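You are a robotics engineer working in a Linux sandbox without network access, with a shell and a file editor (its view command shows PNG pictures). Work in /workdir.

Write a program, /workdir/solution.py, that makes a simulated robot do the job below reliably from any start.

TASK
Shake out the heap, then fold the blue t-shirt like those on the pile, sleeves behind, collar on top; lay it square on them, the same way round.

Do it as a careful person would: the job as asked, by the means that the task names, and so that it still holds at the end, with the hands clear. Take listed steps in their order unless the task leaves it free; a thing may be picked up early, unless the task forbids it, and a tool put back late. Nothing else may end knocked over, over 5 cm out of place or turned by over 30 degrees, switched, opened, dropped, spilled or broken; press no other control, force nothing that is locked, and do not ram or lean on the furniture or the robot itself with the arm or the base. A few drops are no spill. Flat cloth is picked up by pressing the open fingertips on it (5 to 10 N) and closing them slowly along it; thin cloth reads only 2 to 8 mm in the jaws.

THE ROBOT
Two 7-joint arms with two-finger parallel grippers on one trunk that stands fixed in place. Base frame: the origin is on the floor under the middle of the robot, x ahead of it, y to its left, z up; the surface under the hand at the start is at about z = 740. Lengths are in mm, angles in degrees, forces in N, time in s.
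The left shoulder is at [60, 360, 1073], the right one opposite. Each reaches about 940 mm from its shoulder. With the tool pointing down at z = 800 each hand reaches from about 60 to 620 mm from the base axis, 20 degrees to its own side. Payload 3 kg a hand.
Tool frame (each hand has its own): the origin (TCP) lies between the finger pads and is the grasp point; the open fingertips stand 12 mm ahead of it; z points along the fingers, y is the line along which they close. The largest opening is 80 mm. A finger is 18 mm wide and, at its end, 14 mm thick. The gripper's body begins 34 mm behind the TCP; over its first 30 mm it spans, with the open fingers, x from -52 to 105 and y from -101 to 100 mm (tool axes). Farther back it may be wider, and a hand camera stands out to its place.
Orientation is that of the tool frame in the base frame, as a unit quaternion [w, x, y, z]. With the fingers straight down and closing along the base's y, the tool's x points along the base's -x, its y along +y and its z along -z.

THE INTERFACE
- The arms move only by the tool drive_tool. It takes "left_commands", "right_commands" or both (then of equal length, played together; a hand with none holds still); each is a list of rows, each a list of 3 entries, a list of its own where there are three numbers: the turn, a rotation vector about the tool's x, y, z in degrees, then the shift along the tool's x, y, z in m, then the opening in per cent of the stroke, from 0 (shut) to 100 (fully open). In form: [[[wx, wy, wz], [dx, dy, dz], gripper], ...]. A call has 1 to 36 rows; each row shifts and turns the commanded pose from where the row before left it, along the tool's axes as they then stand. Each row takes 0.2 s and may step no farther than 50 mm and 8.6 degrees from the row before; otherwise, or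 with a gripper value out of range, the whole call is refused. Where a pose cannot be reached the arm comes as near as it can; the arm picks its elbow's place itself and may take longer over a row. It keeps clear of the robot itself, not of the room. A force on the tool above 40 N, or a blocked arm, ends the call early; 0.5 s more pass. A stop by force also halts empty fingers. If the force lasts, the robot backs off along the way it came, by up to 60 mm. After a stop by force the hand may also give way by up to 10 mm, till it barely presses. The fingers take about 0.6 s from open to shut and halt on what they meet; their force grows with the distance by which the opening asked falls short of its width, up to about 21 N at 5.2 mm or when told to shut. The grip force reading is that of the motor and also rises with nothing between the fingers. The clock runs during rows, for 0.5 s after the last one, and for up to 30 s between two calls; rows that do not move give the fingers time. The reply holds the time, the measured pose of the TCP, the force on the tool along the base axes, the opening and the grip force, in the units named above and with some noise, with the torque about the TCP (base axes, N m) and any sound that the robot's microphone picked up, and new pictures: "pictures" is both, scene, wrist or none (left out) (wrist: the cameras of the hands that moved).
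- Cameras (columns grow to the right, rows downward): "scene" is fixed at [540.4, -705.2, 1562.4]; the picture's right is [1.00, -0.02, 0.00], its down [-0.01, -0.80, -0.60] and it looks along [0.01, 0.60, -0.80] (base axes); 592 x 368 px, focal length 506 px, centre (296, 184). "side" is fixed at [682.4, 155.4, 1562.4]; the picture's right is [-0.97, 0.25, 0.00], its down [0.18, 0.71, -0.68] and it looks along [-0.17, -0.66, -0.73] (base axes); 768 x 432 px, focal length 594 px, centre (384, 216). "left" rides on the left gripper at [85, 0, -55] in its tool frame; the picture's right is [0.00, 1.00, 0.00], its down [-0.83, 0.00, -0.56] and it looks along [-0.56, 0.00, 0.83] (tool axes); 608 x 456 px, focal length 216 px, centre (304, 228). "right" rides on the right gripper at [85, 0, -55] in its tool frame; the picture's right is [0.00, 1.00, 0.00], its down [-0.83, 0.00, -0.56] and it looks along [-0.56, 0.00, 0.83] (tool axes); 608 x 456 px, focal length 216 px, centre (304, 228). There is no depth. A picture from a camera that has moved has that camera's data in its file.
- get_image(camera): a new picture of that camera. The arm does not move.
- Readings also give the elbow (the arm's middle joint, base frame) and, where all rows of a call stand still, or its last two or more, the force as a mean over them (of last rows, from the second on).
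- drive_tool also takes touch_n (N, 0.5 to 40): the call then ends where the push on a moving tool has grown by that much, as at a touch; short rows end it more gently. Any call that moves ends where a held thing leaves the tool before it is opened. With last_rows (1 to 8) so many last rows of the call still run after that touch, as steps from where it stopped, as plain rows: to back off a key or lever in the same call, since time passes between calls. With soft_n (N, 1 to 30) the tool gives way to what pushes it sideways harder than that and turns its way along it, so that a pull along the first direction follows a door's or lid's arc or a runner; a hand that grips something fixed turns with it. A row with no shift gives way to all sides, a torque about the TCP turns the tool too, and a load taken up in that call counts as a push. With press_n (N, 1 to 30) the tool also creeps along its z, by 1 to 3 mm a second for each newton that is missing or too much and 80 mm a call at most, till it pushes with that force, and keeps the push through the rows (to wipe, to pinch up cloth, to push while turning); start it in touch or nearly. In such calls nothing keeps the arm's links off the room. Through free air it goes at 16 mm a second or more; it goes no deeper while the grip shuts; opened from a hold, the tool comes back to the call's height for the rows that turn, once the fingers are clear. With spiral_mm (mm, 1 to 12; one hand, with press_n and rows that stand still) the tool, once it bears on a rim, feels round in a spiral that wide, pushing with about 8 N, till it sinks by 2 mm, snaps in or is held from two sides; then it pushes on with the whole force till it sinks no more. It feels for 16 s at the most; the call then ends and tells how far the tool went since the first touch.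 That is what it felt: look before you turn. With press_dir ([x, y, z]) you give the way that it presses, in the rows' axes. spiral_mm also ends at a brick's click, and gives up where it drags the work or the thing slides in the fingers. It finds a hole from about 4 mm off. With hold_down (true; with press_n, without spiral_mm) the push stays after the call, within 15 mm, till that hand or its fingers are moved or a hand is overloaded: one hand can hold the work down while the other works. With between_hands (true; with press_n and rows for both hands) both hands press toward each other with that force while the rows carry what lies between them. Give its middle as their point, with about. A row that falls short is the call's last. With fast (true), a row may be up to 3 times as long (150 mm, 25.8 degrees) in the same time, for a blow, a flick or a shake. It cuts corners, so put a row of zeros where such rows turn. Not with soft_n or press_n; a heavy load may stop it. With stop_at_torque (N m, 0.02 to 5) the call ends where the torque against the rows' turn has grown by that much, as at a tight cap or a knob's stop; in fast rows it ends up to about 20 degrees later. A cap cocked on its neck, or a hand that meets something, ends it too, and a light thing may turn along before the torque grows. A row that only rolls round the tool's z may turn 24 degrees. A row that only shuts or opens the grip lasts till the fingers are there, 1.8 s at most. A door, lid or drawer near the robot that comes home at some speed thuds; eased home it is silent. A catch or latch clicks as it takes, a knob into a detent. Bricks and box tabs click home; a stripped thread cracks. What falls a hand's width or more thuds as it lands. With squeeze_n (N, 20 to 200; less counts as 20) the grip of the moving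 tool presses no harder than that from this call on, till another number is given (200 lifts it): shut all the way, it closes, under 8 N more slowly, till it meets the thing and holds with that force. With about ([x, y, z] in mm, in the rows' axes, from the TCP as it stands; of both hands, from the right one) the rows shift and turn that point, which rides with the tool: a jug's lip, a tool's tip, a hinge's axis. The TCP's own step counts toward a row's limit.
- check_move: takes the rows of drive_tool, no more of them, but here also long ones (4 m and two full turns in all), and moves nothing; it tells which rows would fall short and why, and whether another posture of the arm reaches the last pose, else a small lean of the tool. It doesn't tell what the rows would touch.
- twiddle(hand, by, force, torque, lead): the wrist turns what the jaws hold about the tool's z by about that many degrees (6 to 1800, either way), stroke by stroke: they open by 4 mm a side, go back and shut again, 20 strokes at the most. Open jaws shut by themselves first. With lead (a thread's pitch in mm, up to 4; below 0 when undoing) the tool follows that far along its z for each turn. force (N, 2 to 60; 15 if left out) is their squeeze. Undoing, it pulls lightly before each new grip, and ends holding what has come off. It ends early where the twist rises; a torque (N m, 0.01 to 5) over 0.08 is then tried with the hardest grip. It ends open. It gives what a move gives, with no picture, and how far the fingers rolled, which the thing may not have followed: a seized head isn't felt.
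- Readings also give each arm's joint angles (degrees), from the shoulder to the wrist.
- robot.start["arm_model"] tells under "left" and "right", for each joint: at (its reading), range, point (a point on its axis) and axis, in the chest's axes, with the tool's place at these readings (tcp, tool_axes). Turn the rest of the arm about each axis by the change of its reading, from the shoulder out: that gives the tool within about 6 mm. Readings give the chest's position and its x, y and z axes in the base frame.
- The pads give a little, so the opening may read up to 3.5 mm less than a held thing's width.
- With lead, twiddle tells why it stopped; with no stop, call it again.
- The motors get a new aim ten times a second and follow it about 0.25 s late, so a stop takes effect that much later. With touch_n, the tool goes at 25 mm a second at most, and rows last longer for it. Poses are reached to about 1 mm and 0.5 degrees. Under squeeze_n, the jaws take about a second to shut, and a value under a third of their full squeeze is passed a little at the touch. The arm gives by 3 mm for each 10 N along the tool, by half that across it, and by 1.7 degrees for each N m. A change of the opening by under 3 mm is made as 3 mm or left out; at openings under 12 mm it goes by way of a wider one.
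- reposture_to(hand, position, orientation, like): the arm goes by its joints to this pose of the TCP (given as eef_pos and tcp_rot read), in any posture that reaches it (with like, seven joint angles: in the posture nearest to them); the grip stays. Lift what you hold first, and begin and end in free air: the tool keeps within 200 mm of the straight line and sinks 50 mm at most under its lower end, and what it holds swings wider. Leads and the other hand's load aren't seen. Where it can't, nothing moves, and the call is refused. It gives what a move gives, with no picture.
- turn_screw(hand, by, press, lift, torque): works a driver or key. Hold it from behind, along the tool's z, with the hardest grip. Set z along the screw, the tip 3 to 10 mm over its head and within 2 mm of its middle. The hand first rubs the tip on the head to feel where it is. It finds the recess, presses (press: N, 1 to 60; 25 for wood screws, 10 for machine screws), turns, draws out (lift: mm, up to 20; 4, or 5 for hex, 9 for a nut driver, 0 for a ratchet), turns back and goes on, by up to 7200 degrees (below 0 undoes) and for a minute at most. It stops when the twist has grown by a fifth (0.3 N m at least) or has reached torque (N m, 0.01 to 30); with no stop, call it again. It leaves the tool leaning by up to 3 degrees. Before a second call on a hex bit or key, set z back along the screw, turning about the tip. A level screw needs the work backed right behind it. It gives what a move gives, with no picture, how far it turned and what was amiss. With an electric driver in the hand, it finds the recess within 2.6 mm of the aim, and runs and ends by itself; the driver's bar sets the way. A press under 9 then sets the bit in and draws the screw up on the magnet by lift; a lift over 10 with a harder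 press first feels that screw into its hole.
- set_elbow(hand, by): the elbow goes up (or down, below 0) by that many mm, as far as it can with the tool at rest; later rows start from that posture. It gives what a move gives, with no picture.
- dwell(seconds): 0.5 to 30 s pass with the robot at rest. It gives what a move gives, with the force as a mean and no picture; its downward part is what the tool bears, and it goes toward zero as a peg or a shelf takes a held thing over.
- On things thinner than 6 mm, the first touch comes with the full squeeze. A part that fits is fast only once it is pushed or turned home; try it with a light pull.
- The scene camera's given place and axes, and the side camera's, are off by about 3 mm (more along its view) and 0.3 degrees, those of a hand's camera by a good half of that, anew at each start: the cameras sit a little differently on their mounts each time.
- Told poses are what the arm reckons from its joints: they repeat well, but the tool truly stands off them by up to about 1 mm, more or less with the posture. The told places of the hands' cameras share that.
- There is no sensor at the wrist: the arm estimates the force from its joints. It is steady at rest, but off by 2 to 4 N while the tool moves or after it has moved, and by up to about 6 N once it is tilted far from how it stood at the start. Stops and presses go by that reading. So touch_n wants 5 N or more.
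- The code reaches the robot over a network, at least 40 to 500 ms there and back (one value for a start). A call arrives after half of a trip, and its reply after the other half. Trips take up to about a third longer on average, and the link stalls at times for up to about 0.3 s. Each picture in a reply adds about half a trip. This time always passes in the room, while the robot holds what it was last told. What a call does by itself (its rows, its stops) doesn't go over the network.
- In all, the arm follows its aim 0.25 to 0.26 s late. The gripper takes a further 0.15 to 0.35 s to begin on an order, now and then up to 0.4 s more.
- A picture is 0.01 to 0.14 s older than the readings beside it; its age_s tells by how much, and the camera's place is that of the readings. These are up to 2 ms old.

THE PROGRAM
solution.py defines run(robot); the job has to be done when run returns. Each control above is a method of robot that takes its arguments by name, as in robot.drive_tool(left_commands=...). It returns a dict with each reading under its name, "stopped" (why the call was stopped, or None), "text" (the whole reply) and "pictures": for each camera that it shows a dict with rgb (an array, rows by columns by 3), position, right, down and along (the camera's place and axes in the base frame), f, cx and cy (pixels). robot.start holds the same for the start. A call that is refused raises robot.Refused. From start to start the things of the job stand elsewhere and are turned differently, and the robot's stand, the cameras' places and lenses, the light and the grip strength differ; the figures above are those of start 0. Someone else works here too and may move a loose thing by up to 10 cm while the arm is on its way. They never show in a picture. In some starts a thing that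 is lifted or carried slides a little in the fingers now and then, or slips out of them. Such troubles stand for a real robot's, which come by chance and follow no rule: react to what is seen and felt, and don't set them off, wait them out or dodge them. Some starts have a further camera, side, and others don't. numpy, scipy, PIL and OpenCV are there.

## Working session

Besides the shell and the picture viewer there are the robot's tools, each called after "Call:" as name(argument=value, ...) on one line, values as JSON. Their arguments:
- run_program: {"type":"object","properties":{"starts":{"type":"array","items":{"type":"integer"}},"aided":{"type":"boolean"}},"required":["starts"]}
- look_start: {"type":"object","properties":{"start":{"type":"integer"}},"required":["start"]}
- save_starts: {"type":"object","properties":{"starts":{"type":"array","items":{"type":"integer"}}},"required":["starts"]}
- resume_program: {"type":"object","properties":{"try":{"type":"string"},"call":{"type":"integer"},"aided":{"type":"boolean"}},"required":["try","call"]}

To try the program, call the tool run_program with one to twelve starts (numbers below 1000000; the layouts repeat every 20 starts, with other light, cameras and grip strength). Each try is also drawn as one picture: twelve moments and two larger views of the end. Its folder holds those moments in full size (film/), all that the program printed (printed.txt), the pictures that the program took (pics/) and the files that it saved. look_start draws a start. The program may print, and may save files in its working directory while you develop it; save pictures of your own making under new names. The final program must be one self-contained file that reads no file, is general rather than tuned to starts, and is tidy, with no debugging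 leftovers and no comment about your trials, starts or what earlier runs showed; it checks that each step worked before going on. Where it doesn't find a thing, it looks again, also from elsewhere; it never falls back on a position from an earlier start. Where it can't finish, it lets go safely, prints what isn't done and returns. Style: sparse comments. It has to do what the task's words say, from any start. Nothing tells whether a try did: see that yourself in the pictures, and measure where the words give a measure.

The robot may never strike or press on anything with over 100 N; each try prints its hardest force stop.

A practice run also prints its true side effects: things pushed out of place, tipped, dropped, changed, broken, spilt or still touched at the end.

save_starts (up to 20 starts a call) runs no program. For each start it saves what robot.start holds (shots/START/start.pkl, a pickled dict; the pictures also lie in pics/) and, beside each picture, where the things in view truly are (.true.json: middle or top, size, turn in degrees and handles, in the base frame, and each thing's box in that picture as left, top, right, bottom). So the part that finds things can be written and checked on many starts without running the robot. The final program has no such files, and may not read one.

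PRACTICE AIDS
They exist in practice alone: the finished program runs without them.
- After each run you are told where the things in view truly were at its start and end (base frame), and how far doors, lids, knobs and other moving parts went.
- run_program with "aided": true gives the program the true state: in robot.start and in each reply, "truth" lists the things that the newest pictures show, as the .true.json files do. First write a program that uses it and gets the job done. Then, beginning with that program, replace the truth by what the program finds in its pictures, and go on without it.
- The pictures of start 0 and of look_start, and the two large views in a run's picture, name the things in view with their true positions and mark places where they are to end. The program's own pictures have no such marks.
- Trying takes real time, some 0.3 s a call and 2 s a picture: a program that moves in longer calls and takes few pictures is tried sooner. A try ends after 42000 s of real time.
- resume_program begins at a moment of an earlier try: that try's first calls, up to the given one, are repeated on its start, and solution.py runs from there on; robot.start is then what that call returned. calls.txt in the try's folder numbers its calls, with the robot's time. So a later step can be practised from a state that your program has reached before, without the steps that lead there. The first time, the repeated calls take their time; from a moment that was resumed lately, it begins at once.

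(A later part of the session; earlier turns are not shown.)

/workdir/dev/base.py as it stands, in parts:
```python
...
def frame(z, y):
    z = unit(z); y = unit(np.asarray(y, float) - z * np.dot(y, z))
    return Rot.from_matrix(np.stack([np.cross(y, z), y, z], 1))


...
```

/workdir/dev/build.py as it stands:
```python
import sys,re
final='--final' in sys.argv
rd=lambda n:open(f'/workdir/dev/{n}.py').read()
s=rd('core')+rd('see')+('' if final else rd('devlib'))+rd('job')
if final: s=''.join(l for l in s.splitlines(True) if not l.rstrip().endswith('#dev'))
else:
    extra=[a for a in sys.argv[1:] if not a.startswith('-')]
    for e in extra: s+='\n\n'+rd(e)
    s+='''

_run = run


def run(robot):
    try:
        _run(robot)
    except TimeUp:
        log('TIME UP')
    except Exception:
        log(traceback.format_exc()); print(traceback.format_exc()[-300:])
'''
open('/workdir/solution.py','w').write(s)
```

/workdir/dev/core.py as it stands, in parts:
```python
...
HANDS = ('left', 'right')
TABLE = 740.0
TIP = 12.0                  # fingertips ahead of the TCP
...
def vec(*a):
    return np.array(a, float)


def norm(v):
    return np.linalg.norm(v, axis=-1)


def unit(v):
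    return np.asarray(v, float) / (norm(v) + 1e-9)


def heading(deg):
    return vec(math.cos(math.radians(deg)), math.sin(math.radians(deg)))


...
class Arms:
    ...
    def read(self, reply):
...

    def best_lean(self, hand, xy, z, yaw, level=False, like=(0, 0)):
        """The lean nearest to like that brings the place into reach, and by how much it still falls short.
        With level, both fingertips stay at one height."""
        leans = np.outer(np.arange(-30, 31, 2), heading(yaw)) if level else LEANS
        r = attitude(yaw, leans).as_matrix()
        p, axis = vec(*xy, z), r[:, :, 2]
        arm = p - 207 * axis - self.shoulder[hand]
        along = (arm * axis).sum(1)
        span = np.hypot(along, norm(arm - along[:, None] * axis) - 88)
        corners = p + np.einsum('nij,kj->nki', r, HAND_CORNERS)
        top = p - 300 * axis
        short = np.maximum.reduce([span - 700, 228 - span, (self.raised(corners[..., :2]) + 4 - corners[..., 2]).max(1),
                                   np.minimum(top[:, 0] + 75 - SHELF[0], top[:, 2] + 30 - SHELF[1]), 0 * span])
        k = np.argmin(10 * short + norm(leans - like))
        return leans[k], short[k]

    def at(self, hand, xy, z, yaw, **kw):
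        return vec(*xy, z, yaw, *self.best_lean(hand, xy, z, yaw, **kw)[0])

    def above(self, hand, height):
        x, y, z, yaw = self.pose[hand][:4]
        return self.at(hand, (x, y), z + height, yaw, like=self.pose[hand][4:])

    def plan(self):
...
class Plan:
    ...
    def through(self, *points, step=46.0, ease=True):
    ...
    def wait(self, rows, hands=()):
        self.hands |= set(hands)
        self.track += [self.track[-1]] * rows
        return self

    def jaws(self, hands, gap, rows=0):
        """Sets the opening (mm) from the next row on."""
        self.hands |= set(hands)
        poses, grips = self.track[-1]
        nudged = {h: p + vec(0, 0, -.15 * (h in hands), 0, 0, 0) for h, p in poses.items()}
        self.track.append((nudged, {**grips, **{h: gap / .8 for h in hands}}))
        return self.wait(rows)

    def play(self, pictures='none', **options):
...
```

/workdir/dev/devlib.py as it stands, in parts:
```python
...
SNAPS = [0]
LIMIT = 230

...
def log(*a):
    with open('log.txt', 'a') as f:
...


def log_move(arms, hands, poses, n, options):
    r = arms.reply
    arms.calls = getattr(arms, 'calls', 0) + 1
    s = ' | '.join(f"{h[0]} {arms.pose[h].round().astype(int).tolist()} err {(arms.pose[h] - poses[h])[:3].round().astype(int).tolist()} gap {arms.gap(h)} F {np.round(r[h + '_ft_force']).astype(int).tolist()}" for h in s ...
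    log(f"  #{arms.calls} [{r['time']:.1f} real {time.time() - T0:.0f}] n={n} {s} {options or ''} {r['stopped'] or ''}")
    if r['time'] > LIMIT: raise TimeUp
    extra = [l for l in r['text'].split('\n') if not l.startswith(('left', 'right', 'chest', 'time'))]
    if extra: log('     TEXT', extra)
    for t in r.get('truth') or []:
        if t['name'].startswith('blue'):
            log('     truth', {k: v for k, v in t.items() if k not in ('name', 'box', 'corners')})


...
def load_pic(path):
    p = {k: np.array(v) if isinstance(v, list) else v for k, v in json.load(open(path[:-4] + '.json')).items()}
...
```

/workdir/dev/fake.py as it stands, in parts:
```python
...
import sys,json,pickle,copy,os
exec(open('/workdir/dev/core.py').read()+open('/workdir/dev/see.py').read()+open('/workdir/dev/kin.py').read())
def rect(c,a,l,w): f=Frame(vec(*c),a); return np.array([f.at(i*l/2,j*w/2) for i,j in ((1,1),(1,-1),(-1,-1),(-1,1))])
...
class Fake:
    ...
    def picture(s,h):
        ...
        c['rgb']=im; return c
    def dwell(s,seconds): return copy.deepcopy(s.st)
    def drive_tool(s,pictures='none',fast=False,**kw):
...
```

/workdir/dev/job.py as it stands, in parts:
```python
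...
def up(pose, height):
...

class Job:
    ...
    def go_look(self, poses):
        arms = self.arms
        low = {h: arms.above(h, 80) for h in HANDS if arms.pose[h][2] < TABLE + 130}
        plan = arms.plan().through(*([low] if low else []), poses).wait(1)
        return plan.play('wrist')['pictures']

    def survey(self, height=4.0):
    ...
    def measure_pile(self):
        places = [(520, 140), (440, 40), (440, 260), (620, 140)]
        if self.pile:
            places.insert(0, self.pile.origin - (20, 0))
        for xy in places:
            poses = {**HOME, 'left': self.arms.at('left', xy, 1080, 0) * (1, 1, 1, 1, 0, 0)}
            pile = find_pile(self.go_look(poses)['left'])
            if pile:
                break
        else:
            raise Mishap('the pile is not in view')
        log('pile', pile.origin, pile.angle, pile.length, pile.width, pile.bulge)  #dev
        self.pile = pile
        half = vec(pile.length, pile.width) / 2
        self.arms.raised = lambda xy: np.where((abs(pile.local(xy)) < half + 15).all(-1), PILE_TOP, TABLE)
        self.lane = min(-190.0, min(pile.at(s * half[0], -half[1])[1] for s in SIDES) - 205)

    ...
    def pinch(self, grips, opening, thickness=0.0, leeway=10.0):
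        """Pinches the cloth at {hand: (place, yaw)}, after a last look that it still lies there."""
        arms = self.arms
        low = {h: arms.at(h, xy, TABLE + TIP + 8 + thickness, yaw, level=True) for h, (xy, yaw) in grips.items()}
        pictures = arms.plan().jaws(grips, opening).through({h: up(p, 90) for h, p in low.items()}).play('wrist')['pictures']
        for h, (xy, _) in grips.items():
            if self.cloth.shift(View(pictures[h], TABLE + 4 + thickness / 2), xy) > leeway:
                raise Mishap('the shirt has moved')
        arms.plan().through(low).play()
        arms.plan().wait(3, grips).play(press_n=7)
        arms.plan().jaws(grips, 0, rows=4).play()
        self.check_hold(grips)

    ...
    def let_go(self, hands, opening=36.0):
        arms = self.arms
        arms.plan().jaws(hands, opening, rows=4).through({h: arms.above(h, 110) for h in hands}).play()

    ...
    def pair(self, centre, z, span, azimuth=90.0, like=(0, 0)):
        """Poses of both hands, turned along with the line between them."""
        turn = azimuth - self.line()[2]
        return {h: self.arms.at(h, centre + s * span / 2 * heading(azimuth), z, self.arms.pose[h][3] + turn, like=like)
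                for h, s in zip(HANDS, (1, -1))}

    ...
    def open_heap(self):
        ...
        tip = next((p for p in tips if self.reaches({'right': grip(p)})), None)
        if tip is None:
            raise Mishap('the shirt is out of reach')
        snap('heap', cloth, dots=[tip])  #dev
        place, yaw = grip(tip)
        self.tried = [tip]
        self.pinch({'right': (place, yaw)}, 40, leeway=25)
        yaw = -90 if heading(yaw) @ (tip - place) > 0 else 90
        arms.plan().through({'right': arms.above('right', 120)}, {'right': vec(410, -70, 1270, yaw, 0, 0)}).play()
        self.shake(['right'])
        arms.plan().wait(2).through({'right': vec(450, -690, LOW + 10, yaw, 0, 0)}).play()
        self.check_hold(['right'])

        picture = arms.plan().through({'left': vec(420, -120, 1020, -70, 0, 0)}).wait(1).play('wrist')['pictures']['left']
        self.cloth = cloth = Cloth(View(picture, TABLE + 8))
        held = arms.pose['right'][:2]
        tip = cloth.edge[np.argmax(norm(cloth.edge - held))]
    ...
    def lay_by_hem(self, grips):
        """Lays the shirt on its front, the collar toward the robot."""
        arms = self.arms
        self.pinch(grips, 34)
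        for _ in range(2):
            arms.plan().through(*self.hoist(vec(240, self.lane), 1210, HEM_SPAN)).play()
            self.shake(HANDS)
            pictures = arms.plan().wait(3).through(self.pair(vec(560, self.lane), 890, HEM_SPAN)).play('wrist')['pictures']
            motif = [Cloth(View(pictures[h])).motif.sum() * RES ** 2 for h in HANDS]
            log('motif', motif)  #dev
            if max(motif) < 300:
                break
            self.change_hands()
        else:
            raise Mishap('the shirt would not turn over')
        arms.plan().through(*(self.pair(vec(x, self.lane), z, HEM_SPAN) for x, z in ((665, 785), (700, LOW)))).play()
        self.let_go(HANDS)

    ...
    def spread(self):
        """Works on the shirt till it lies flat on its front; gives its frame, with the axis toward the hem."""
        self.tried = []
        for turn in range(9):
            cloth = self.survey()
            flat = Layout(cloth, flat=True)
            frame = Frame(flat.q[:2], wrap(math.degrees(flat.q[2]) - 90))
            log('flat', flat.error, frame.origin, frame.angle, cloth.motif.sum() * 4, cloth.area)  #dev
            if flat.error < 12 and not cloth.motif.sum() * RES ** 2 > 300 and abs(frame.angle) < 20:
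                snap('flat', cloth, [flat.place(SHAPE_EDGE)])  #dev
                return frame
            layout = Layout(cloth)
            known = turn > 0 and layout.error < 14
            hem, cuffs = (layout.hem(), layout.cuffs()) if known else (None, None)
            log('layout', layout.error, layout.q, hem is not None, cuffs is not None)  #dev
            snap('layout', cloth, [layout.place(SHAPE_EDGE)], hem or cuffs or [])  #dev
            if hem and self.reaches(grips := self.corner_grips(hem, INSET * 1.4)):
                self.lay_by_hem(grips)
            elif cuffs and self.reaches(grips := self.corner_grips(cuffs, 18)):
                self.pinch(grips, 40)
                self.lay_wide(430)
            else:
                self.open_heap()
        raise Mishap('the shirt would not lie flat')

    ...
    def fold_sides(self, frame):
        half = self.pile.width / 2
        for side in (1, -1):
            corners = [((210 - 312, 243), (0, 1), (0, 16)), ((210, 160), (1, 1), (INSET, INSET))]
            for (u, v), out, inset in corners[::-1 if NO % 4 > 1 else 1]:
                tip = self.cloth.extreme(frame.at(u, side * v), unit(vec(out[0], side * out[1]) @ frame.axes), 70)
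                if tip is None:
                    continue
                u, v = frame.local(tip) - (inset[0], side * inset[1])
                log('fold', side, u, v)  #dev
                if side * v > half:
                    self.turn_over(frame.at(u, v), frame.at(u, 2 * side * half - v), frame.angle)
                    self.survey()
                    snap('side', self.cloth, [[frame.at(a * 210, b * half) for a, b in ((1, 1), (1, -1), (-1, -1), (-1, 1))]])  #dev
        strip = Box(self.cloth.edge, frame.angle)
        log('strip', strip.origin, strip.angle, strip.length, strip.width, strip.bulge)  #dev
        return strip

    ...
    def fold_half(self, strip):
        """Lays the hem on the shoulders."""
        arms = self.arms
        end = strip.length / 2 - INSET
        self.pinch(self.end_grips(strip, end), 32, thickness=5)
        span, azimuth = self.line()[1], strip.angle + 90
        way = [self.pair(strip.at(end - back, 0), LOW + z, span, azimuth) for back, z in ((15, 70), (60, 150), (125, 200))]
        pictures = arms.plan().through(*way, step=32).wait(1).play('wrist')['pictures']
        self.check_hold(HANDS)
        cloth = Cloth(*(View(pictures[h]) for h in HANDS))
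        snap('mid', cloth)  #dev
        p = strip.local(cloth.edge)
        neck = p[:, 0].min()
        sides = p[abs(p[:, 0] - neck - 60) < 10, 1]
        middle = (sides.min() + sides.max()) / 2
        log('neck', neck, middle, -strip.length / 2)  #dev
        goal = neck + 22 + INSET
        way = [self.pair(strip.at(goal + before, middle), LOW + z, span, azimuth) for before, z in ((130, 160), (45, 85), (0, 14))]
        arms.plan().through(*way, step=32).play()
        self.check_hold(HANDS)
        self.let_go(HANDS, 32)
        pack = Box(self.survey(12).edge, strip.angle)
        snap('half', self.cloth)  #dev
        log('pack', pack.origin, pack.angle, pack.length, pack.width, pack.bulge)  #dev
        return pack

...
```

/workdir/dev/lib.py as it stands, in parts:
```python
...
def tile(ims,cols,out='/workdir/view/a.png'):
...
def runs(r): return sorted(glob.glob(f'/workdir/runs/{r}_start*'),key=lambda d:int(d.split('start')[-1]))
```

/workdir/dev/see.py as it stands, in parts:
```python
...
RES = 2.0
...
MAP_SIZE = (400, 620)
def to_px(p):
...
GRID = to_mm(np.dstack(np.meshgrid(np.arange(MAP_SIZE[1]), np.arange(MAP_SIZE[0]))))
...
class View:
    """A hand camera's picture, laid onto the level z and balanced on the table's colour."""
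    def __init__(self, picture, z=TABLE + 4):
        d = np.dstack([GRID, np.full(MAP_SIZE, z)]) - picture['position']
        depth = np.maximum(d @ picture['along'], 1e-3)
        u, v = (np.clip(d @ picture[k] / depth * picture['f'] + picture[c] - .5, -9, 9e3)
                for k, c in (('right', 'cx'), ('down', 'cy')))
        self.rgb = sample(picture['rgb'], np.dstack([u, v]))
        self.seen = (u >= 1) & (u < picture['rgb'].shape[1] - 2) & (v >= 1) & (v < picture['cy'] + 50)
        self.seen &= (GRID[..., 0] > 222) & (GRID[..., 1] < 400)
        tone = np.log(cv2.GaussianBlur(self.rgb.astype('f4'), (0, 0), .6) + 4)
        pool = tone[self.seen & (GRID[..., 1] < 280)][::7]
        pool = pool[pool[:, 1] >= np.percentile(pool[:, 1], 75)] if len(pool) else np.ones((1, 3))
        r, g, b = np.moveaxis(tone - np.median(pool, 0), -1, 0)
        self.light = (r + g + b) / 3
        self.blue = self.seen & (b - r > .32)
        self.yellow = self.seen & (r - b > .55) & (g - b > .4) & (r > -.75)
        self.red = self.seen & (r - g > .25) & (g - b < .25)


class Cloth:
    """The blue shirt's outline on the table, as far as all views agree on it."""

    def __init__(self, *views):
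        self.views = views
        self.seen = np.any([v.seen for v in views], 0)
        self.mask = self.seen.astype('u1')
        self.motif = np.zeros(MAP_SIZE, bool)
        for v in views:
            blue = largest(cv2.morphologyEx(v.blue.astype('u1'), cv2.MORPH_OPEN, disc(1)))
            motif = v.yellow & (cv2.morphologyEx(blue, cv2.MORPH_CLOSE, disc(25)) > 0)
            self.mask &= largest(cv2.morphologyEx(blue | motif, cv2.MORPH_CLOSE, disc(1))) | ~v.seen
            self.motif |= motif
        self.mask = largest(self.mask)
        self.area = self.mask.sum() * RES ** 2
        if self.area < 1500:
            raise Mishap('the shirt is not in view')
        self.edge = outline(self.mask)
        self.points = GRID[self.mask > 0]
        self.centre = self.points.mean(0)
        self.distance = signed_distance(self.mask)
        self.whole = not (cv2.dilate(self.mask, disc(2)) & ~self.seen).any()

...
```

```bash
cd /workdir; cat runs/005_start11/log.txt | cut -c1-260; grep -E 'MISH|TEXT|pile ' runs/005_start1[69]/log.txt | cut -c1-300
```

```text
  #1 [2.4 real 2] n=9 l [520, 140, 1080, 0, 0, 0] err [0, 0, 0] gap 80.0 F [-1, -1, 1] | r [400, -300, 1180, 0, 0, 0] err [0, 0, 0] gap 80.0 F [0, 0, 0]  
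pile [593.8, 74.7] 13.5 216.4 176.1 1.7
hem
  #2 [6.2 real 4] n=14 l [380, -162, 950, -90, 0, 0] err [0, -1, 0] gap 80.0 F [-1, 2, 1] | r [380, -451, 950, 90, 0, 0] err [0, 0, 0] gap 80.0 F [1, 0, 2]  
   joints [39.5, 20.0, 20.2, 111.9, -9.1, 49.6, -25.5] [1.7, -28.4, -20.3, 165.6, -14.0, 42.2, -95.9]
hoist
  #3 [8.7 real 6] n=9 l [241, -96, 1211, -90, 0, 0] err [1, -1, 1] gap 80.0 F [-2, 1, -1] | r [240, -386, 1210, 90, 0, 0] err [0, 1, 0] gap 80.0 F [1, -1, 1]  
   joints [40.3, -14.5, 24.8, 112.4, 6.0, 80.7, -26.5] [2.0, -69.7, -4.5, 148.2, -4.5, 101.5, -90.3]
mid
  #4 [11.4 real 7] n=10 l [498, -95, 999, -90, 0, 0] err [-2, 0, -1] gap 80.0 F [-2, 1, 0] | r [501, -386, 1000, 90, 0, 0] err [1, 1, 0] gap 80.0 F [0, 0, 1]  
   joints [31.3, 19.1, 16.1, 104.7, -5.7, 57.3, -39.8] [6.2, -12.8, -9.6, 144.0, -2.8, 48.7, -91.1]
cross hoist
  #5 [15.4 real 10] n=16 l [560, -275, 1178, -190, 15, -18] err [-1, -1, -2] gap 80.0 F [0, 0, 0] | r [273, -225, 1180, -10, 0, 0] err [-1, -2, 0] gap 80.0 F [2, -1, 1]  
   joints [36.6, 39.9, 26.9, 55.5, -20.5, 64.8, -130.7] [-6.3, -64.5, 22.7, 147.5, 20.6, 94.5, 16.0]
cross low
  #6 [18.5 real 11] n=11 l [584, -145, 881, -190, 0, 0] err [1, 1, 1] gap 80.0 F [-1, 0, -1] | r [295, -96, 880, -11, 0, 0] err [-1, 0, 0] gap 80.0 F [1, -1, 1]  
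   joints [26.0, 47.1, 24.1, 80.5, -21.1, 57.0, -135.6] [-13.6, -23.2, 71.1, 161.8, 42.3, 33.7, 29.6]
home
  #7 [23.2 real 14] n=20 l [429, 280, 1121, -50, 8, -10] err [-1, 0, 1] gap 80.0 F [-2, 0, 1] | r [401, -300, 1180, 0, 0, 0] err [1, 0, 0] gap 80.0 F [0, 1, 0]  
   joints [-0.9, -38.7, 8.2, 149.5, 16.4, 60.6, -50.9] [-17.7, -41.9, 20.4, 138.1, 13.8, 82.4, -4.7]
swapped
  #8 [28.6 real 17] n=24 l [294, -96, 880, -10, 0, 0] err [-2, 0, 0] gap 80.0 F [0, 1, 1] | r [584, -148, 880, 170, 0, 0] err [0, -1, 0] gap 80.0 F [1, 0, 2]  
   joints [9.0, 20.5, 52.4, 133.6, -27.6, 37.0, 71.9] [1.4, 20.4, 20.7, 123.7, -12.4, 37.9, -139.2]
hoist
  #9 [32.5 real 19] n=15 l [241, -94, 1210, -90, 0, 0] err [1, 1, 0] gap 80.0 F [-2, 0, 1] | r [240, -389, 1208, 90, 0, 0] err [0, -2, -2] gap 80.0 F [2, 0, 0]  
   joints [12.5, -20.8, 46.9, 112.4, 15.6, 82.3, -34.6] [-17.9, -69.7, 3.8, 148.4, 4.0, 101.2, -105.9]
home
  #10 [36.1 real 21] n=14 l [429, 281, 1121, -50, 8, -10] err [-1, 1, 1] gap 80.0 F [-2, 0, 2] | r [400, -299, 1179, 0, 0, 0] err [0, 1, -1] gap 80.0 F [0, 0, 1]  
   joints [-3.9, -38.9, 10.9, 149.0, 17.8, 61.6, -52.2] [-49.4, -56.0, 39.5, 136.4, 31.8, 92.2, -23.4]
far pair
  #11 [39.6 real 23] n=14 l [700, -164, 953, -90, 0, -20] err [0, -1, 3] gap 80.0 F [-2, 1, -1] | r [701, -320, 951, 90, 0, 0] err [1, -1, 1] gap 80.0 F [-1, 1, 0]  
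   joints [24.2, 58.2, 23.3, 53.4, -3.9, 58.6, -53.3] [-44.5, 37.7, 56.2, 102.7, -36.0, 59.7, -64.4]
near pair
  #12 [43.1 real 25] n=10 l [399, -162, 889, -90, 0, -3] err [49, 1, 9] gap 80.0 F [-2, 0, 0] | r [417, -318, 893, 90, 0, -19] err [67, 1, 13] gap 80.0 F [-1, 0, 0]  
MISHAP a hand fell short of its aim
   joints [23.2, 30.4, 35.3, 112.3, -23.4, 42.1, -18.6] [-47.0, -20.2, 64.6, 161.2, -1.2, 32.7, -73.4]
pile
  #13 [48.2 real 28] n=15 l [646, 169, 829, -83, 0, 0] err [-2, 1, -1] gap 80.0 F [-1, 1, 1] | r [684, 16, 828, 97, 0, 0] err [-1, -1, -2] gap 80.0 F [0, 0, 1]  
   joints [-27.4, 45.8, 48.8, 109.1, -46.6, 47.6, -36.5] [1.9, 58.5, 40.8, 78.4, -41.0, 58.3, -46.1]
home
  #14 [51.9 real 31] n=15 l [428, 279, 1120, -50, 8, -10] err [-2, -1, 0] gap 80.0 F [-2, 1, -2] | r [401, -300, 1182, 0, 0, 0] err [1, 0, 2] gap 80.0 F [2, 0, -1]  
   joints [-121.9, 52.3, 138.9, 148.7, -29.1, 65.3, -13.2] [-32.3, -46.8, 30.2, 137.3, 21.7, 85.7, -12.6]
runs/005_start16/log.txt:pile [591.9, 105.0] 31.2 213.6 174.4 1.3
runs/005_start16/log.txt:MISHAP a hand fell short of its aim
runs/005_start19/log.txt:pile [609.4, 213.8] -9.9 213.0 173.4 4.0
```

```bash
cd /workdir; python3 - <<'E'
s=open('dev/core.py').read()
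s=s.replace('''    def best_lean(self, hand, xy, z, yaw, level=False, like=(0, 0)):
        """The lean nearest to like that brings the place into reach, and by how much it still falls short.
        With level, both fingertips stay at one height."""''','''    def best_lean(self, hand, xy, z, yaw, level=False, like=(0, 0), other=None):
        """The lean nearest to like that brings the place into reach, and by how much it still falls short.
        With level, both fingertips stay at one height; other is the place of the other hand."""''')
s=s.replace('''        k = np.argmin(10 * short''','''        if other is not None:
            short = np.maximum(short, min(norm(other - p[:2]) - 5, 200) - (other - top[:, :2]) @ unit(other - p[:2]))
        k = np.argmin(10 * short''')
s=s.replace('''    def above(self, hand, height):
        x, y, z, yaw = self.pose[hand][:4]
        return self.at(hand, (x, y), z + height, yaw, like=self.pose[hand][4:])
''','''    def all_at(self, places, z, **kw):
        """Poses for {hand: (place, yaw)} that keep the wrists apart."""
        return {h: self.at(h, xy, z, yaw, other=next((p[0] for k, p in places.items() if k != h), None), **kw)
                for h, (xy, yaw) in places.items()}

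    def above(self, hands, height):
        z = max(self.pose[h][2] for h in hands) + height
        return self.all_at({h: (self.pose[h][:2], self.pose[h][3]) for h in hands}, z)

    def untwist(self, hand):
        """Brings an elbow that has swung far round back to where it stood at the start."""
        key = hand + '_joint angles'
        if abs(self.reply[key][2]) > 70:
            try:
                self.read(self.robot.reposture_to(hand=hand, position=self.reply[hand + '_eef_pos'],
                                                  orientation=self.reply[hand + '_tcp_rot'], like=self.robot.start[key]))
                log('  #reposture', hand, self.reply[key], self.reply['time'])  #dev
                self.calls += 1  #dev
            except self.robot.Refused:
                pass
''')
open('dev/core.py','w').write(s)
s=open('dev/job.py').read()
s=s.replace('''        low = {h: arms.above(h, 80) for h in HANDS if arms.pose[h][2] < TABLE + 130}
        plan = arms.plan().through(*([low] if low else []), poses).wait(1)
        return plan.play('wrist')['pictures']
''','''        low = [h for h in HANDS if arms.pose[h][2] < TABLE + 120]
        pictures = arms.plan().through(*([arms.above(low, 80)] if low else []), poses).wait(1).play('wrist')['pictures']
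        for h in HANDS:
            arms.untwist(h)
        return pictures
''')
s=s.replace('''        low = {h: arms.at(h, xy, TABLE + TIP + 8 + thickness, yaw, level=True) for h, (xy, yaw) in grips.items()}
        pictures = arms.plan().jaws(grips, opening).through({h: up(p, 90) for h, p in low.items()}).play('wrist')['pictures']
''','''        z = TABLE + TIP + 8 + thickness
        pictures = arms.plan().jaws(grips, opening).through(arms.all_at(grips, z + 95)).play('wrist')['pictures']
''')
s=s.replace("arms.plan().through(low).play()","arms.plan().through(arms.all_at(grips, z, level=True)).play()")
s=s.replace(".through({h: arms.above(h, 110) for h in hands})",".through(arms.above(hands, 110))")
s=s.replace("{'right': arms.above('right', 120)}","arms.above(['right'], 120)")
s=s.replace('''        return {h: self.arms.at(h, centre + s * span / 2 * heading(azimuth), z, self.arms.pose[h][3] + turn, like=like)
                for h, s in zip(HANDS, (1, -1))}''','''        return self.arms.all_at({h: (centre + s * span / 2 * heading(azimuth), self.arms.pose[h][3] + turn)
                                 for h, s in zip(HANDS, (1, -1))}, z, like=like)''')
s=s.replace("((15, 70), (60, 150), (125, 200))","((10, 70), (25, 140), (50, 200))")
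s=s.replace("((130, 160), (45, 85), (0, 14))","((190, 190), (110, 140), (40, 75), (0, 14))")
s=s.replace("half = self.pile.width / 2","half = self.pile.width / 2 + 5")
s=s.replace("half = vec(pile.length, pile.width) / 2","half = vec(pile.length, pile.width) / 2 + 7")
open('dev/job.py','w').write(s)
s=open('dev/devlib.py').read()
s=s.replace("log('     truth', {k: v for k, v in t.items() if k not in ('name', 'box', 'corners')})","""u = str([np.round(t[k]).astype(int).tolist() for k in ('own_corners', 'neck', 'size', 'top_z') if k in t])
            if u != getattr(arms, 'told', ''): log('  #   truth', u)
            arms.told = u""")
s=s.replace("F {np.round","j3 {r[h + '_joint angles'][2]:.0f} F {np.round").replace("LIMIT = 230","LIMIT = 240")
open('dev/devlib.py','w').write(s)
s=open('dev/fake.py').read()
s=s.replace("    def dwell(","    def reposture_to(s,**k): return copy.deepcopy(s.st)\n    def dwell(")
open('dev/fake.py','w').write(s)
E
python3 dev/build.py
for i in 0 16 19; do python3 dev/fake.py $i; grep -v '^  #' /tmp/fake/log.txt | grep -A12 -E 'MISHAP|Trace' | cut -c1-200; done; grep -v '^  #' /tmp/fake/log.txt | cut -c1-150 | tr '\n' ';'
```

```text
time 232.9999999999999 state 11
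time 234.59999999999985 state 11
time 232.99999999999986 state 11
pile [613.7, 210.9] -10.0 233.6 189.9 0.7;flat 146.8 [670.4, -289.8] 117.6 0 29056.0;layout 83.3 [576.2, -185.7, 5.7, 3.1, -0.1] False False;shift 1.0;shift 1.0;flat 44.4 [550.5, -255.4] -179.7 0 110000.0;layout 0.8 [590.9, -255.4, 4.7, 1.6, 99.1] True True;shift 1.0;shift 1.0;motif [np.float64(40.0), np.float64(40.0)];flat 92.4 [446.6, -156.6] 170.8 0 64312.0;layout 30.2 [425.4, -258.6, 2.9, 1.8, 4.5] False False;shift 1.0;shift 1.0;flat 1.2 [500.7, -190.0] 0.0 0 144732.0;fold 1 196.8 143.9;shift 3.0;fold 1 -101.5 223.6;shift 1.0;fold -1 195.7 -144.6;shift 3.0;fold -1 -98.9 -223.1;shift 1.0;strip [501.0, -190.0] 0.1 422.3 188.0 2.3;shift 3.0;shift 3.0;neck -211.1 0.2 -211.1;pack [418.0, -192.0] -0.2 216.6 184.2 2.1;shift 5.0;shift 3.0;top [-0.7, -0.0] 0.2 222.4 192.6 0.5;
```

```bash
cd /workdir; python3 - <<'E'
s=open('dev/see.py').read()
s=s.replace("pool = pool[pool[:, 1] >= np.percentile(pool[:, 1], 75)] if len(pool) else np.ones((1, 3))","pool = pool[pool[:, 1] >= max(np.percentile(pool[:, 1], (75, 97)) - (0, .25))] if len(pool) else np.ones((1, 3))")
open('dev/see.py','w').write(s)
E
python3 dev/build.py
for i in 16 19; do python3 dev/fake.py $i; grep -v '^  #' /tmp/fake/log.txt | grep -A12 -E 'MISHAP|Trace' | cut -c1-200; done; grep -v '^  #' /tmp/fake/log.txt | cut -c1-150 | tr '\n' ';'
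cat > dev/t_hover.py <<'E'
exec(open('/workdir/dev/lib.py').read())
ims=[]
for d in runs('004')[:6]:
    for f in sorted(glob.glob(d+'/pics/*.png')):
        if 'left' in f or 'right' in f:
            p=load_pic(f)
            if p['position'][2]<900 and len(ims)<12:
                v=View(p); im=v.rgb[...,::-1].copy(); im[~v.seen]//=3
                cv2.drawContours(im,cv2.findContours(v.blue.astype('u1'),1,1)[0],-1,(0,0,255),1)
                c=to_px(p['position'][:2]).astype(int); im=cv2.copyMakeBorder(im,100,100,100,100,0)
                ims.append(im[c[1]:c[1]+200,c[0]:c[0]+200])
tile(ims,6)
E
python3 dev/t_hover.py
```

```text
time 234.59999999999985 state 11
time 232.99999999999986 state 11
pile [613.7, 210.9] -10.0 233.6 189.9 0.7;flat 146.8 [670.4, -289.8] 117.6 0 29056.0;layout 83.3 [576.2, -185.7, 5.7, 3.1, -0.1] False False;shift 1.0;shift 1.0;flat 44.4 [550.5, -255.4] -179.7 0 110000.0;layout 0.8 [590.9, -255.4, 4.7, 1.6, 99.1] True True;shift 1.0;shift 1.0;motif [np.float64(40.0), np.float64(40.0)];flat 92.4 [446.6, -156.6] 170.8 0 64312.0;layout 30.2 [425.4, -258.6, 2.9, 1.8, 4.5] False False;shift 1.0;shift 1.0;flat 1.2 [500.7, -190.0] 0.0 0 144732.0;fold 1 196.8 143.9;shift 3.0;fold 1 -101.5 223.6;shift 1.0;fold -1 195.7 -144.6;shift 3.0;fold -1 -98.9 -223.1;shift 1.0;strip [501.0, -190.0] 0.1 422.3 188.0 2.3;shift 3.0;shift 3.0;neck -211.1 0.2 -211.1;pack [418.0, -192.0] -0.2 216.6 184.2 2.1;shift 5.0;shift 3.0;top [-0.7, -0.0] 0.2 222.4 192.6 0.5;
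```

View /workdir/view/a.png

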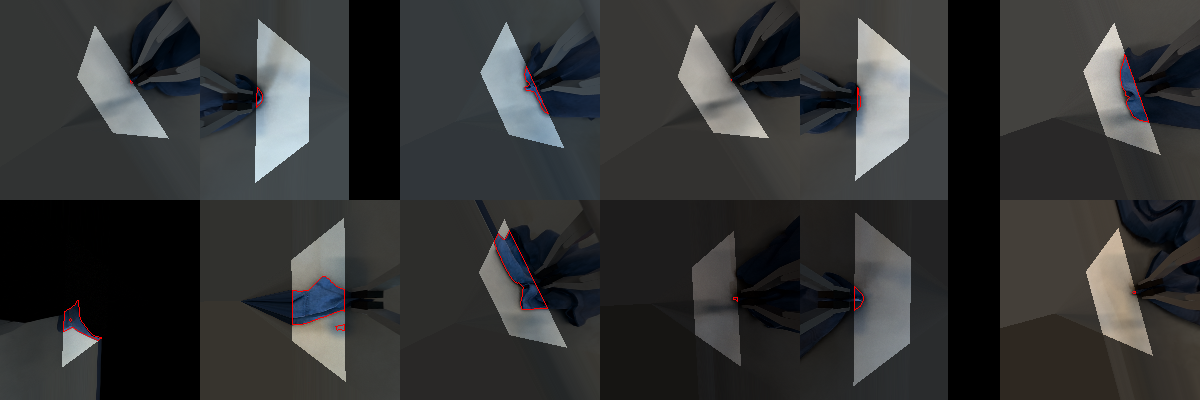

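```bash
cd /workdir; python3 - <<'E'
s=open('dev/see.py').read()
s=s.replace('''        self.seen = (u >= 1) & (u < picture['rgb'].shape[1] - 2) & (v >= 1) & (v < picture['cy'] + 50)
        self.seen &= (GRID[..., 0] > 222) & (GRID[..., 1] < 400)
''','''        rows, columns = picture['rgb'].shape[:2]
        framed = (u >= 1) & (u < columns - 2) & (v >= 1) & (v < rows - 2) & (GRID[..., 0] > 222) & (GRID[..., 1] < 400)
        self.seen = framed & (v < picture['cy'] + 50)    # the fingers show lower down
''')
s=s.replace("self.yellow = self.seen & (r - b","self.yellow = framed & (r - b")
s=s.replace('''

class Cloth:''','''
    def shows_print(self, p):
        """Whether the yellow print of the shirt's front shows near p."""
        log('print', self.yellow[norm(GRID - p) < 110].sum() * RES ** 2)  #dev
        return self.yellow[norm(GRID - p) < 110].sum() * RES ** 2 > 400


class Cloth:''')
s=s.replace("        self.motif = np.zeros(MAP_SIZE, bool)\n","").replace("            self.motif |= motif\n","")
open('dev/see.py','w').write(s)
s=open('dev/job.py').read()
s=s.replace('''            motif = [Cloth(View(pictures[h])).motif.sum() * RES ** 2 for h in HANDS]
            log('motif', motif)  #dev
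            if max(motif) < 300:
''','''            if not any(View(pictures[h]).shows_print(vec(430, self.lane)) for h in HANDS):
''')
s=s.replace(", cloth.motif.sum() * 4, cloth.area",", cloth.area")
s=s.replace("not cloth.motif.sum() * RES ** 2 > 300 and abs(frame.angle) < 20","abs(frame.angle) < 20 and not cloth.views[0].shows_print(frame.at(-75, 0))")
open('dev/job.py','w').write(s)
E
python3 dev/build.py
for i in 16 19; do python3 dev/fake.py $i; grep -v '^  #' /tmp/fake/log.txt | grep -A12 -E 'MISHAP|Trace' | cut -c1-200; done; grep -v '^  #' /tmp/fake/log.txt | cut -c1-150 | tr '\n' ';'
```

```text
time 223.39999999999992 state 11
time 223.3999999999999 state 11
pile [613.7, 210.9] -10.0 233.6 189.9 0.7;flat 146.8 [670.4, -289.8] 117.6 29056.0;layout 83.3 [576.2, -185.7, 5.7, 3.1, -0.1] False False;shift 1.0;shift 1.0;flat 44.4 [550.5, -255.4] -179.7 110000.0;layout 0.8 [590.9, -255.4, 4.7, 1.6, 99.1] True True;shift 1.0;shift 1.0;print 1764.0;shift 1.0;shift 1.0;print 0.0;print 0.0;flat 1.2 [500.7, -190.0] 0.0 144732.0;print 0.0;fold 1 196.8 143.9;shift 3.0;fold 1 -101.5 223.6;shift 1.0;fold -1 195.7 -144.6;shift 3.0;fold -1 -98.9 -223.1;shift 1.0;strip [501.0, -190.0] 0.1 422.3 188.0 2.3;shift 3.0;shift 3.0;neck -211.1 0.2 -211.1;pack [418.0, -192.0] -0.2 216.6 184.2 2.1;shift 5.0;shift 3.0;top [-0.7, -0.0] 0.2 222.4 192.6 0.5;
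```

Call:
run_program(starts=[20,21,22,23,24,25,26,27,28,31,36,39], aided=true)

```text
start 20: the program ran to its end; ended at 243 s after 71 calls; force stops 0; side effects: none; picture: runs/006_start20/film.png
truly, at the start (base frame, mm): blue t-shirt middle [653.0, -291.0, 772.0], its own corners (two of the hem, then the upper outer ends) [[574.0, -295.0, 741.0], [646.0, -286.0, 741.0], [702.0, -389.0, 741.0], [598.0, -214.0, 741.0]], the middle of its top edge [737.0, -313.0, 745.0], 20% lying open; folded pink t-shirt middle [602.0, 95.0, 771.0], turned -100.0 degrees; folded yellow t-shirt middle [604.0, 89.0, 750.0], turned -101.0 degrees
truly, at the end (base frame, mm): blue t-shirt middle [507.0, -231.0, 746.0], its own corners (two of the hem, then the upper outer ends) [[675.0, -97.0, 752.0], [644.0, -314.0, 755.0], [419.0, -455.0, 742.0], [404.0, -8.0, 744.0]], the middle of its top edge [317.0, -221.0, 742.0], 82% lying open; folded pink t-shirt middle [602.0, 95.0, 771.0], turned -100.0 degrees; folded yellow t-shirt middle [604.0, 89.0, 750.0], turned -101.0 degrees

start 21: the program ran to its end; ended at 242 s after 80 calls; force stops 0; side effects: none; picture: runs/006_start21/film.png
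truly, at the start (base frame, mm): blue t-shirt middle [653.0, -291.0, 772.0], its own corners (two of the hem, then the upper outer ends) [[574.0, -295.0, 741.0], [646.0, -286.0, 741.0], [702.0, -389.0, 741.0], [598.0, -214.0, 741.0]], the middle of its top edge [737.0, -313.0, 745.0], 20% lying open; folded pink t-shirt middle [616.0, 90.0, 771.0], turned -88.0 degrees; folded yellow t-shirt middle [620.0, 92.0, 750.0], turned -89.0 degrees
truly, at the end (base frame, mm): blue t-shirt middle [569.0, -287.0, 748.0], its own corners (two of the hem, then the upper outer ends) [[376.0, -458.0, 742.0], [365.0, -142.0, 753.0], [670.0, -53.0, 745.0], [682.0, -507.0, 753.0]], the middle of its top edge [576.0, -291.0, 746.0], 69% lying open; folded pink t-shirt middle [616.0, 90.0, 771.0], turned -88.0 degrees; folded yellow t-shirt middle [620.0, 92.0, 750.0], turned -89.0 degrees

start 22: the program ran to its end; ended at 177 s after 58 calls; force stops 0; side effects: none; picture: runs/006_start22/film.png
truly, at the start (base frame, mm): blue t-shirt middle [647.0, -309.0, 772.0], its own corners (two of the hem, then the upper outer ends) [[726.0, -305.0, 741.0], [654.0, -314.0, 741.0], [598.0, -211.0, 741.0], [702.0, -386.0, 741.0]], the middle of its top edge [563.0, -287.0, 745.0], 21% lying open; folded pink t-shirt middle [588.0, 101.0, 771.0], turned -83.0 degrees; folded yellow t-shirt middle [592.0, 107.0, 750.0], turned -84.0 degrees
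truly, at the end (base frame, mm): blue t-shirt middle [522.0, -220.0, 749.0], its own corners (two of the hem, then the upper outer ends) [[718.0, -193.0, 753.0], [694.0, -241.0, 763.0], [452.0, -200.0, 760.0], [444.0, -249.0, 762.0]], the middle of its top edge [320.0, -221.0, 742.0], 51% lying open; folded pink t-shirt middle [588.0, 101.0, 771.0], turned -83.0 degrees; folded yellow t-shirt middle [592.0, 107.0, 750.0], turned -84.0 degrees; washing basket middle [883.0, 106.0, 770.0], turned -88.0 degrees

start 23: the program ran to its end; ended at 192 s after 62 calls; force stops 0; side effects: night tee is still touched; picture: runs/006_start23/film.png
truly, at the start (base frame, mm): blue t-shirt middle [647.0, -259.0, 772.0], its own corners (two of the hem, then the upper outer ends) [[726.0, -255.0, 741.0], [654.0, -264.0, 741.0], [598.0, -161.0, 741.0], [702.0, -336.0, 741.0]], the middle of its top edge [563.0, -237.0, 745.0], 21% lying open; folded pink t-shirt middle [589.0, 163.0, 771.0], turned -88.0 degrees; folded yellow t-shirt middle [592.0, 164.0, 750.0], turned -89.0 degrees; washing basket middle [896.0, 141.0, 770.0], turned -92.0 degrees
truly, at the end (base frame, mm): blue t-shirt middle [541.0, -184.0, 771.0], its own corners (two of the hem, then the upper outer ends) [[714.0, -168.0, 853.0], [714.0, -273.0, 878.0], [472.0, -166.0, 754.0], [469.0, -209.0, 760.0]], the middle of its top edge [343.0, -203.0, 742.0], 49% lying open; folded pink t-shirt middle [589.0, 163.0, 771.0], turned -88.0 degrees; folded yellow t-shirt middle [592.0, 164.0, 750.0], turned -89.0 degrees; washing basket middle [896.0, 141.0, 770.0], turned -92.0 degrees

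start 24: the program ran to its end; ended at 161 s after 51 calls; force stops 1, the hardest at 40 N; side effects: none; picture: runs/006_start24/film.png
truly, at the start (base frame, mm): blue t-shirt middle [650.0, -313.0, 775.0], its own corners (two of the hem, then the upper outer ends) [[643.0, -357.0, 741.0], [623.0, -307.0, 742.0], [640.0, -198.0, 741.0], [708.0, -353.0, 741.0]], the middle of its top edge [651.0, -284.0, 796.0], 18% lying open; folded pink t-shirt middle [597.0, 127.0, 771.0], turned -85.0 degrees; folded yellow t-shirt middle [601.0, 131.0, 750.0], turned -86.0 degrees; washing basket middle [879.0, 91.0, 770.0], turned -87.0 degrees
truly, at the end (base frame, mm): blue t-shirt middle [580.0, -263.0, 746.0], its own corners (two of the hem, then the upper outer ends) [[646.0, -22.0, 742.0], [492.0, -245.0, 742.0], [676.0, -520.0, 746.0], [404.0, -123.0, 745.0]], the middle of its top edge [475.0, -378.0, 742.0], 63% lying open; folded pink t-shirt middle [597.0, 127.0, 771.0], turned -85.0 degrees; folded yellow t-shirt middle [601.0, 131.0, 750.0], turned -86.0 degrees

start 25: the program ran to its end; ended at 203 s after 59 calls; force stops 0; side effects: none; picture: runs/006_start25/film.png
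truly, at the start (base frame, mm): blue t-shirt middle [653.0, -291.0, 772.0], its own corners (two of the hem, then the upper outer ends) [[574.0, -295.0, 741.0], [646.0, -286.0, 741.0], [702.0, -389.0, 741.0], [598.0, -214.0, 741.0]], the middle of its top edge [737.0, -313.0, 745.0], 20% lying open; folded pink t-shirt middle [601.0, 90.0, 771.0], turned -81.0 degrees; folded yellow t-shirt middle [604.0, 97.0, 750.0], turned -82.0 degrees; washing basket middle [897.0, 90.0, 770.0], turned -85.0 degrees
truly, at the end (base frame, mm): blue t-shirt middle [417.0, -219.0, 754.0], its own corners (two of the hem, then the upper outer ends) [[277.0, -67.0, 742.0], [597.0, -111.0, 746.0], [610.0, -280.0, 742.0], [254.0, -186.0, 753.0]], the middle of its top edge [426.0, -238.0, 742.0], 48% lying open; folded pink t-shirt middle [601.0, 90.0, 771.0], turned -81.0 degrees; folded yellow t-shirt middle [604.0, 97.0, 750.0], turned -82.0 degrees

start 26: the program ran to its end; ended at 241 s after 73 calls; force stops 0; side effects: none; picture: runs/006_start26/film.png
truly, at the start (base frame, mm): blue t-shirt middle [650.0, -287.0, 775.0], its own corners (two of the hem, then the upper outer ends) [[657.0, -243.0, 741.0], [677.0, -293.0, 742.0], [659.0, -403.0, 741.0], [592.0, -247.0, 741.0]], the middle of its top edge [649.0, -317.0, 796.0], 19% lying open; folded pink t-shirt middle [598.0, 113.0, 771.0], turned -100.0 degrees; folded yellow t-shirt middle [599.0, 107.0, 750.0], turned -101.0 degrees
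truly, at the end (base frame, mm): blue t-shirt middle [501.0, 85.0, 775.0], its own corners (two of the hem, then the upper outer ends) [[621.0, 154.0, 793.0], [613.0, 31.0, 802.0], [451.0, 71.0, 765.0], [469.0, 50.0, 751.0]], the middle of its top edge [378.0, 5.0, 745.0], 46% lying open; folded pink t-shirt middle [598.0, 113.0, 771.0], turned -100.0 degrees; folded yellow t-shirt middle [599.0, 107.0, 750.0], turned -101.0 degrees

start 27: the program ran to its end; ended at 240 s after 85 calls; force stops 0; side effects: none; picture: runs/006_start27/film.png
truly, at the start (base frame, mm): blue t-shirt middle [650.0, -237.0, 775.0], its own corners (two of the hem, then the upper outer ends) [[657.0, -193.0, 741.0], [677.0, -243.0, 742.0], [659.0, -353.0, 741.0], [592.0, -197.0, 741.0]], the middle of its top edge [649.0, -267.0, 796.0], 19% lying open; folded pink t-shirt middle [589.0, 181.0, 771.0], turned -85.0 degrees; folded yellow t-shirt middle [594.0, 185.0, 750.0], turned -86.0 degrees
truly, at the end (base frame, mm): blue t-shirt middle [498.0, -187.0, 755.0], its own corners (two of the hem, then the upper outer ends) [[410.0, -165.0, 751.0], [421.0, -271.0, 749.0], [516.0, -225.0, 761.0], [514.0, -192.0, 747.0]], the middle of its top edge [388.0, -208.0, 742.0], 29% lying open; folded pink t-shirt middle [589.0, 181.0, 771.0], turned -85.0 degrees; folded yellow t-shirt middle [594.0, 185.0, 750.0], turned -86.0 degrees

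start 28: the program ran to its end; ended at 241 s after 73 calls; force stops 0; side effects: none; picture: runs/006_start28/film.png
truly, at the start (base frame, mm): blue t-shirt middle [650.0, -313.0, 775.0], its own corners (two of the hem, then the upper outer ends) [[643.0, -357.0, 741.0], [623.0, -307.0, 742.0], [640.0, -197.0, 741.0], [708.0, -353.0, 741.0]], the middle of its top edge [651.0, -283.0, 796.0], 18% lying open; folded pink t-shirt middle [628.0, 79.0, 771.0], turned -82.0 degrees; folded yellow t-shirt middle [632.0, 85.0, 750.0], turned -83.0 degrees
truly, at the end (base frame, mm): blue t-shirt middle [530.0, 47.0, 773.0], its own corners (two of the hem, then the upper outer ends) [[630.0, 120.0, 818.0], [665.0, 50.0, 785.0], [428.0, 45.0, 770.0], [483.0, 8.0, 752.0]], the middle of its top edge [384.0, -47.0, 743.0], 43% lying open; folded pink t-shirt middle [628.0, 79.0, 771.0], turned -82.0 degrees; folded yellow t-shirt middle [632.0, 85.0, 750.0], turned -83.0 degrees; washing basket middle [891.0, 92.0, 770.0], turned -90.0 degrees

start 31: the program ran to its end; ended at 137 s after 43 calls; force stops 0; side effects: none; picture: runs/006_start31/film.png
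truly, at the start (base frame, mm): blue t-shirt middle [653.0, -291.0, 772.0], its own corners (two of the hem, then the upper outer ends) [[574.0, -295.0, 741.0], [646.0, -286.0, 741.0], [702.0, -389.0, 741.0], [598.0, -214.0, 741.0]], the middle of its top edge [737.0, -313.0, 745.0], 20% lying open; folded pink t-shirt middle [599.0, 76.0, 771.0], turned -78.0 degrees; folded yellow t-shirt middle [602.0, 83.0, 750.0], turned -79.0 degrees; washing basket middle [896.0, 84.0, 770.0], turned -90.0 degrees
truly, at the end (base frame, mm): blue t-shirt middle [412.0, -232.0, 755.0], its own corners (two of the hem, then the upper outer ends) [[278.0, -75.0, 742.0], [581.0, -129.0, 742.0], [600.0, -343.0, 745.0], [229.0, -216.0, 756.0]], the middle of its top edge [423.0, -276.0, 744.0], 48% lying open; folded pink t-shirt middle [599.0, 76.0, 771.0], turned -78.0 degrees

start 36: the program ran to its end; ended at 191 s after 59 calls; force stops 0; side effects: none; picture: runs/006_start36/film.png
truly, at the start (base frame, mm): blue t-shirt middle [650.0, -313.0, 775.0], its own corners (two of the hem, then the upper outer ends) [[643.0, -357.0, 741.0], [623.0, -307.0, 742.0], [640.0, -198.0, 741.0], [708.0, -353.0, 741.0]], the middle of its top edge [651.0, -284.0, 796.0], 18% lying open; folded pink t-shirt middle [596.0, 108.0, 771.0], turned -60.0 degrees; folded yellow t-shirt middle [597.0, 105.0, 750.0], turned -61.0 degrees
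truly, at the end (base frame, mm): blue t-shirt middle [421.0, -236.0, 755.0], its own corners (two of the hem, then the upper outer ends) [[280.0, -85.0, 742.0], [581.0, -132.0, 742.0], [609.0, -308.0, 741.0], [231.0, -200.0, 747.0]], the middle of its top edge [434.0, -271.0, 742.0], 48% lying open; folded pink t-shirt middle [596.0, 108.0, 771.0], turned -60.0 degrees; folded yellow t-shirt middle [597.0, 105.0, 750.0], turned -61.0 degrees

start 39: the program ran to its end; ended at 242 s after 75 calls; force stops 0; side effects: night tee is still touched; picture: runs/006_start39/film.png
truly, at the start (base frame, mm): blue t-shirt middle [653.0, -191.0, 772.0], its own corners (two of the hem, then the upper outer ends) [[574.0, -196.0, 741.0], [646.0, -187.0, 741.0], [702.0, -289.0, 741.0], [598.0, -114.0, 741.0]], the middle of its top edge [737.0, -213.0, 745.0], 20% lying open; folded pink t-shirt middle [613.0, 211.0, 771.0], turned -100.0 degrees; folded yellow t-shirt middle [615.0, 205.0, 750.0], turned -101.0 degrees
truly, at the end (base frame, mm): blue t-shirt middle [225.0, -207.0, 1010.0], its own corners (two of the hem, then the upper outer ends) [[242.0, -27.0, 1201.0], [240.0, -340.0, 1193.0], [229.0, -363.0, 880.0], [244.0, -46.0, 874.0]], the middle of its top edge [203.0, -219.0, 818.0], 16% lying open
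```

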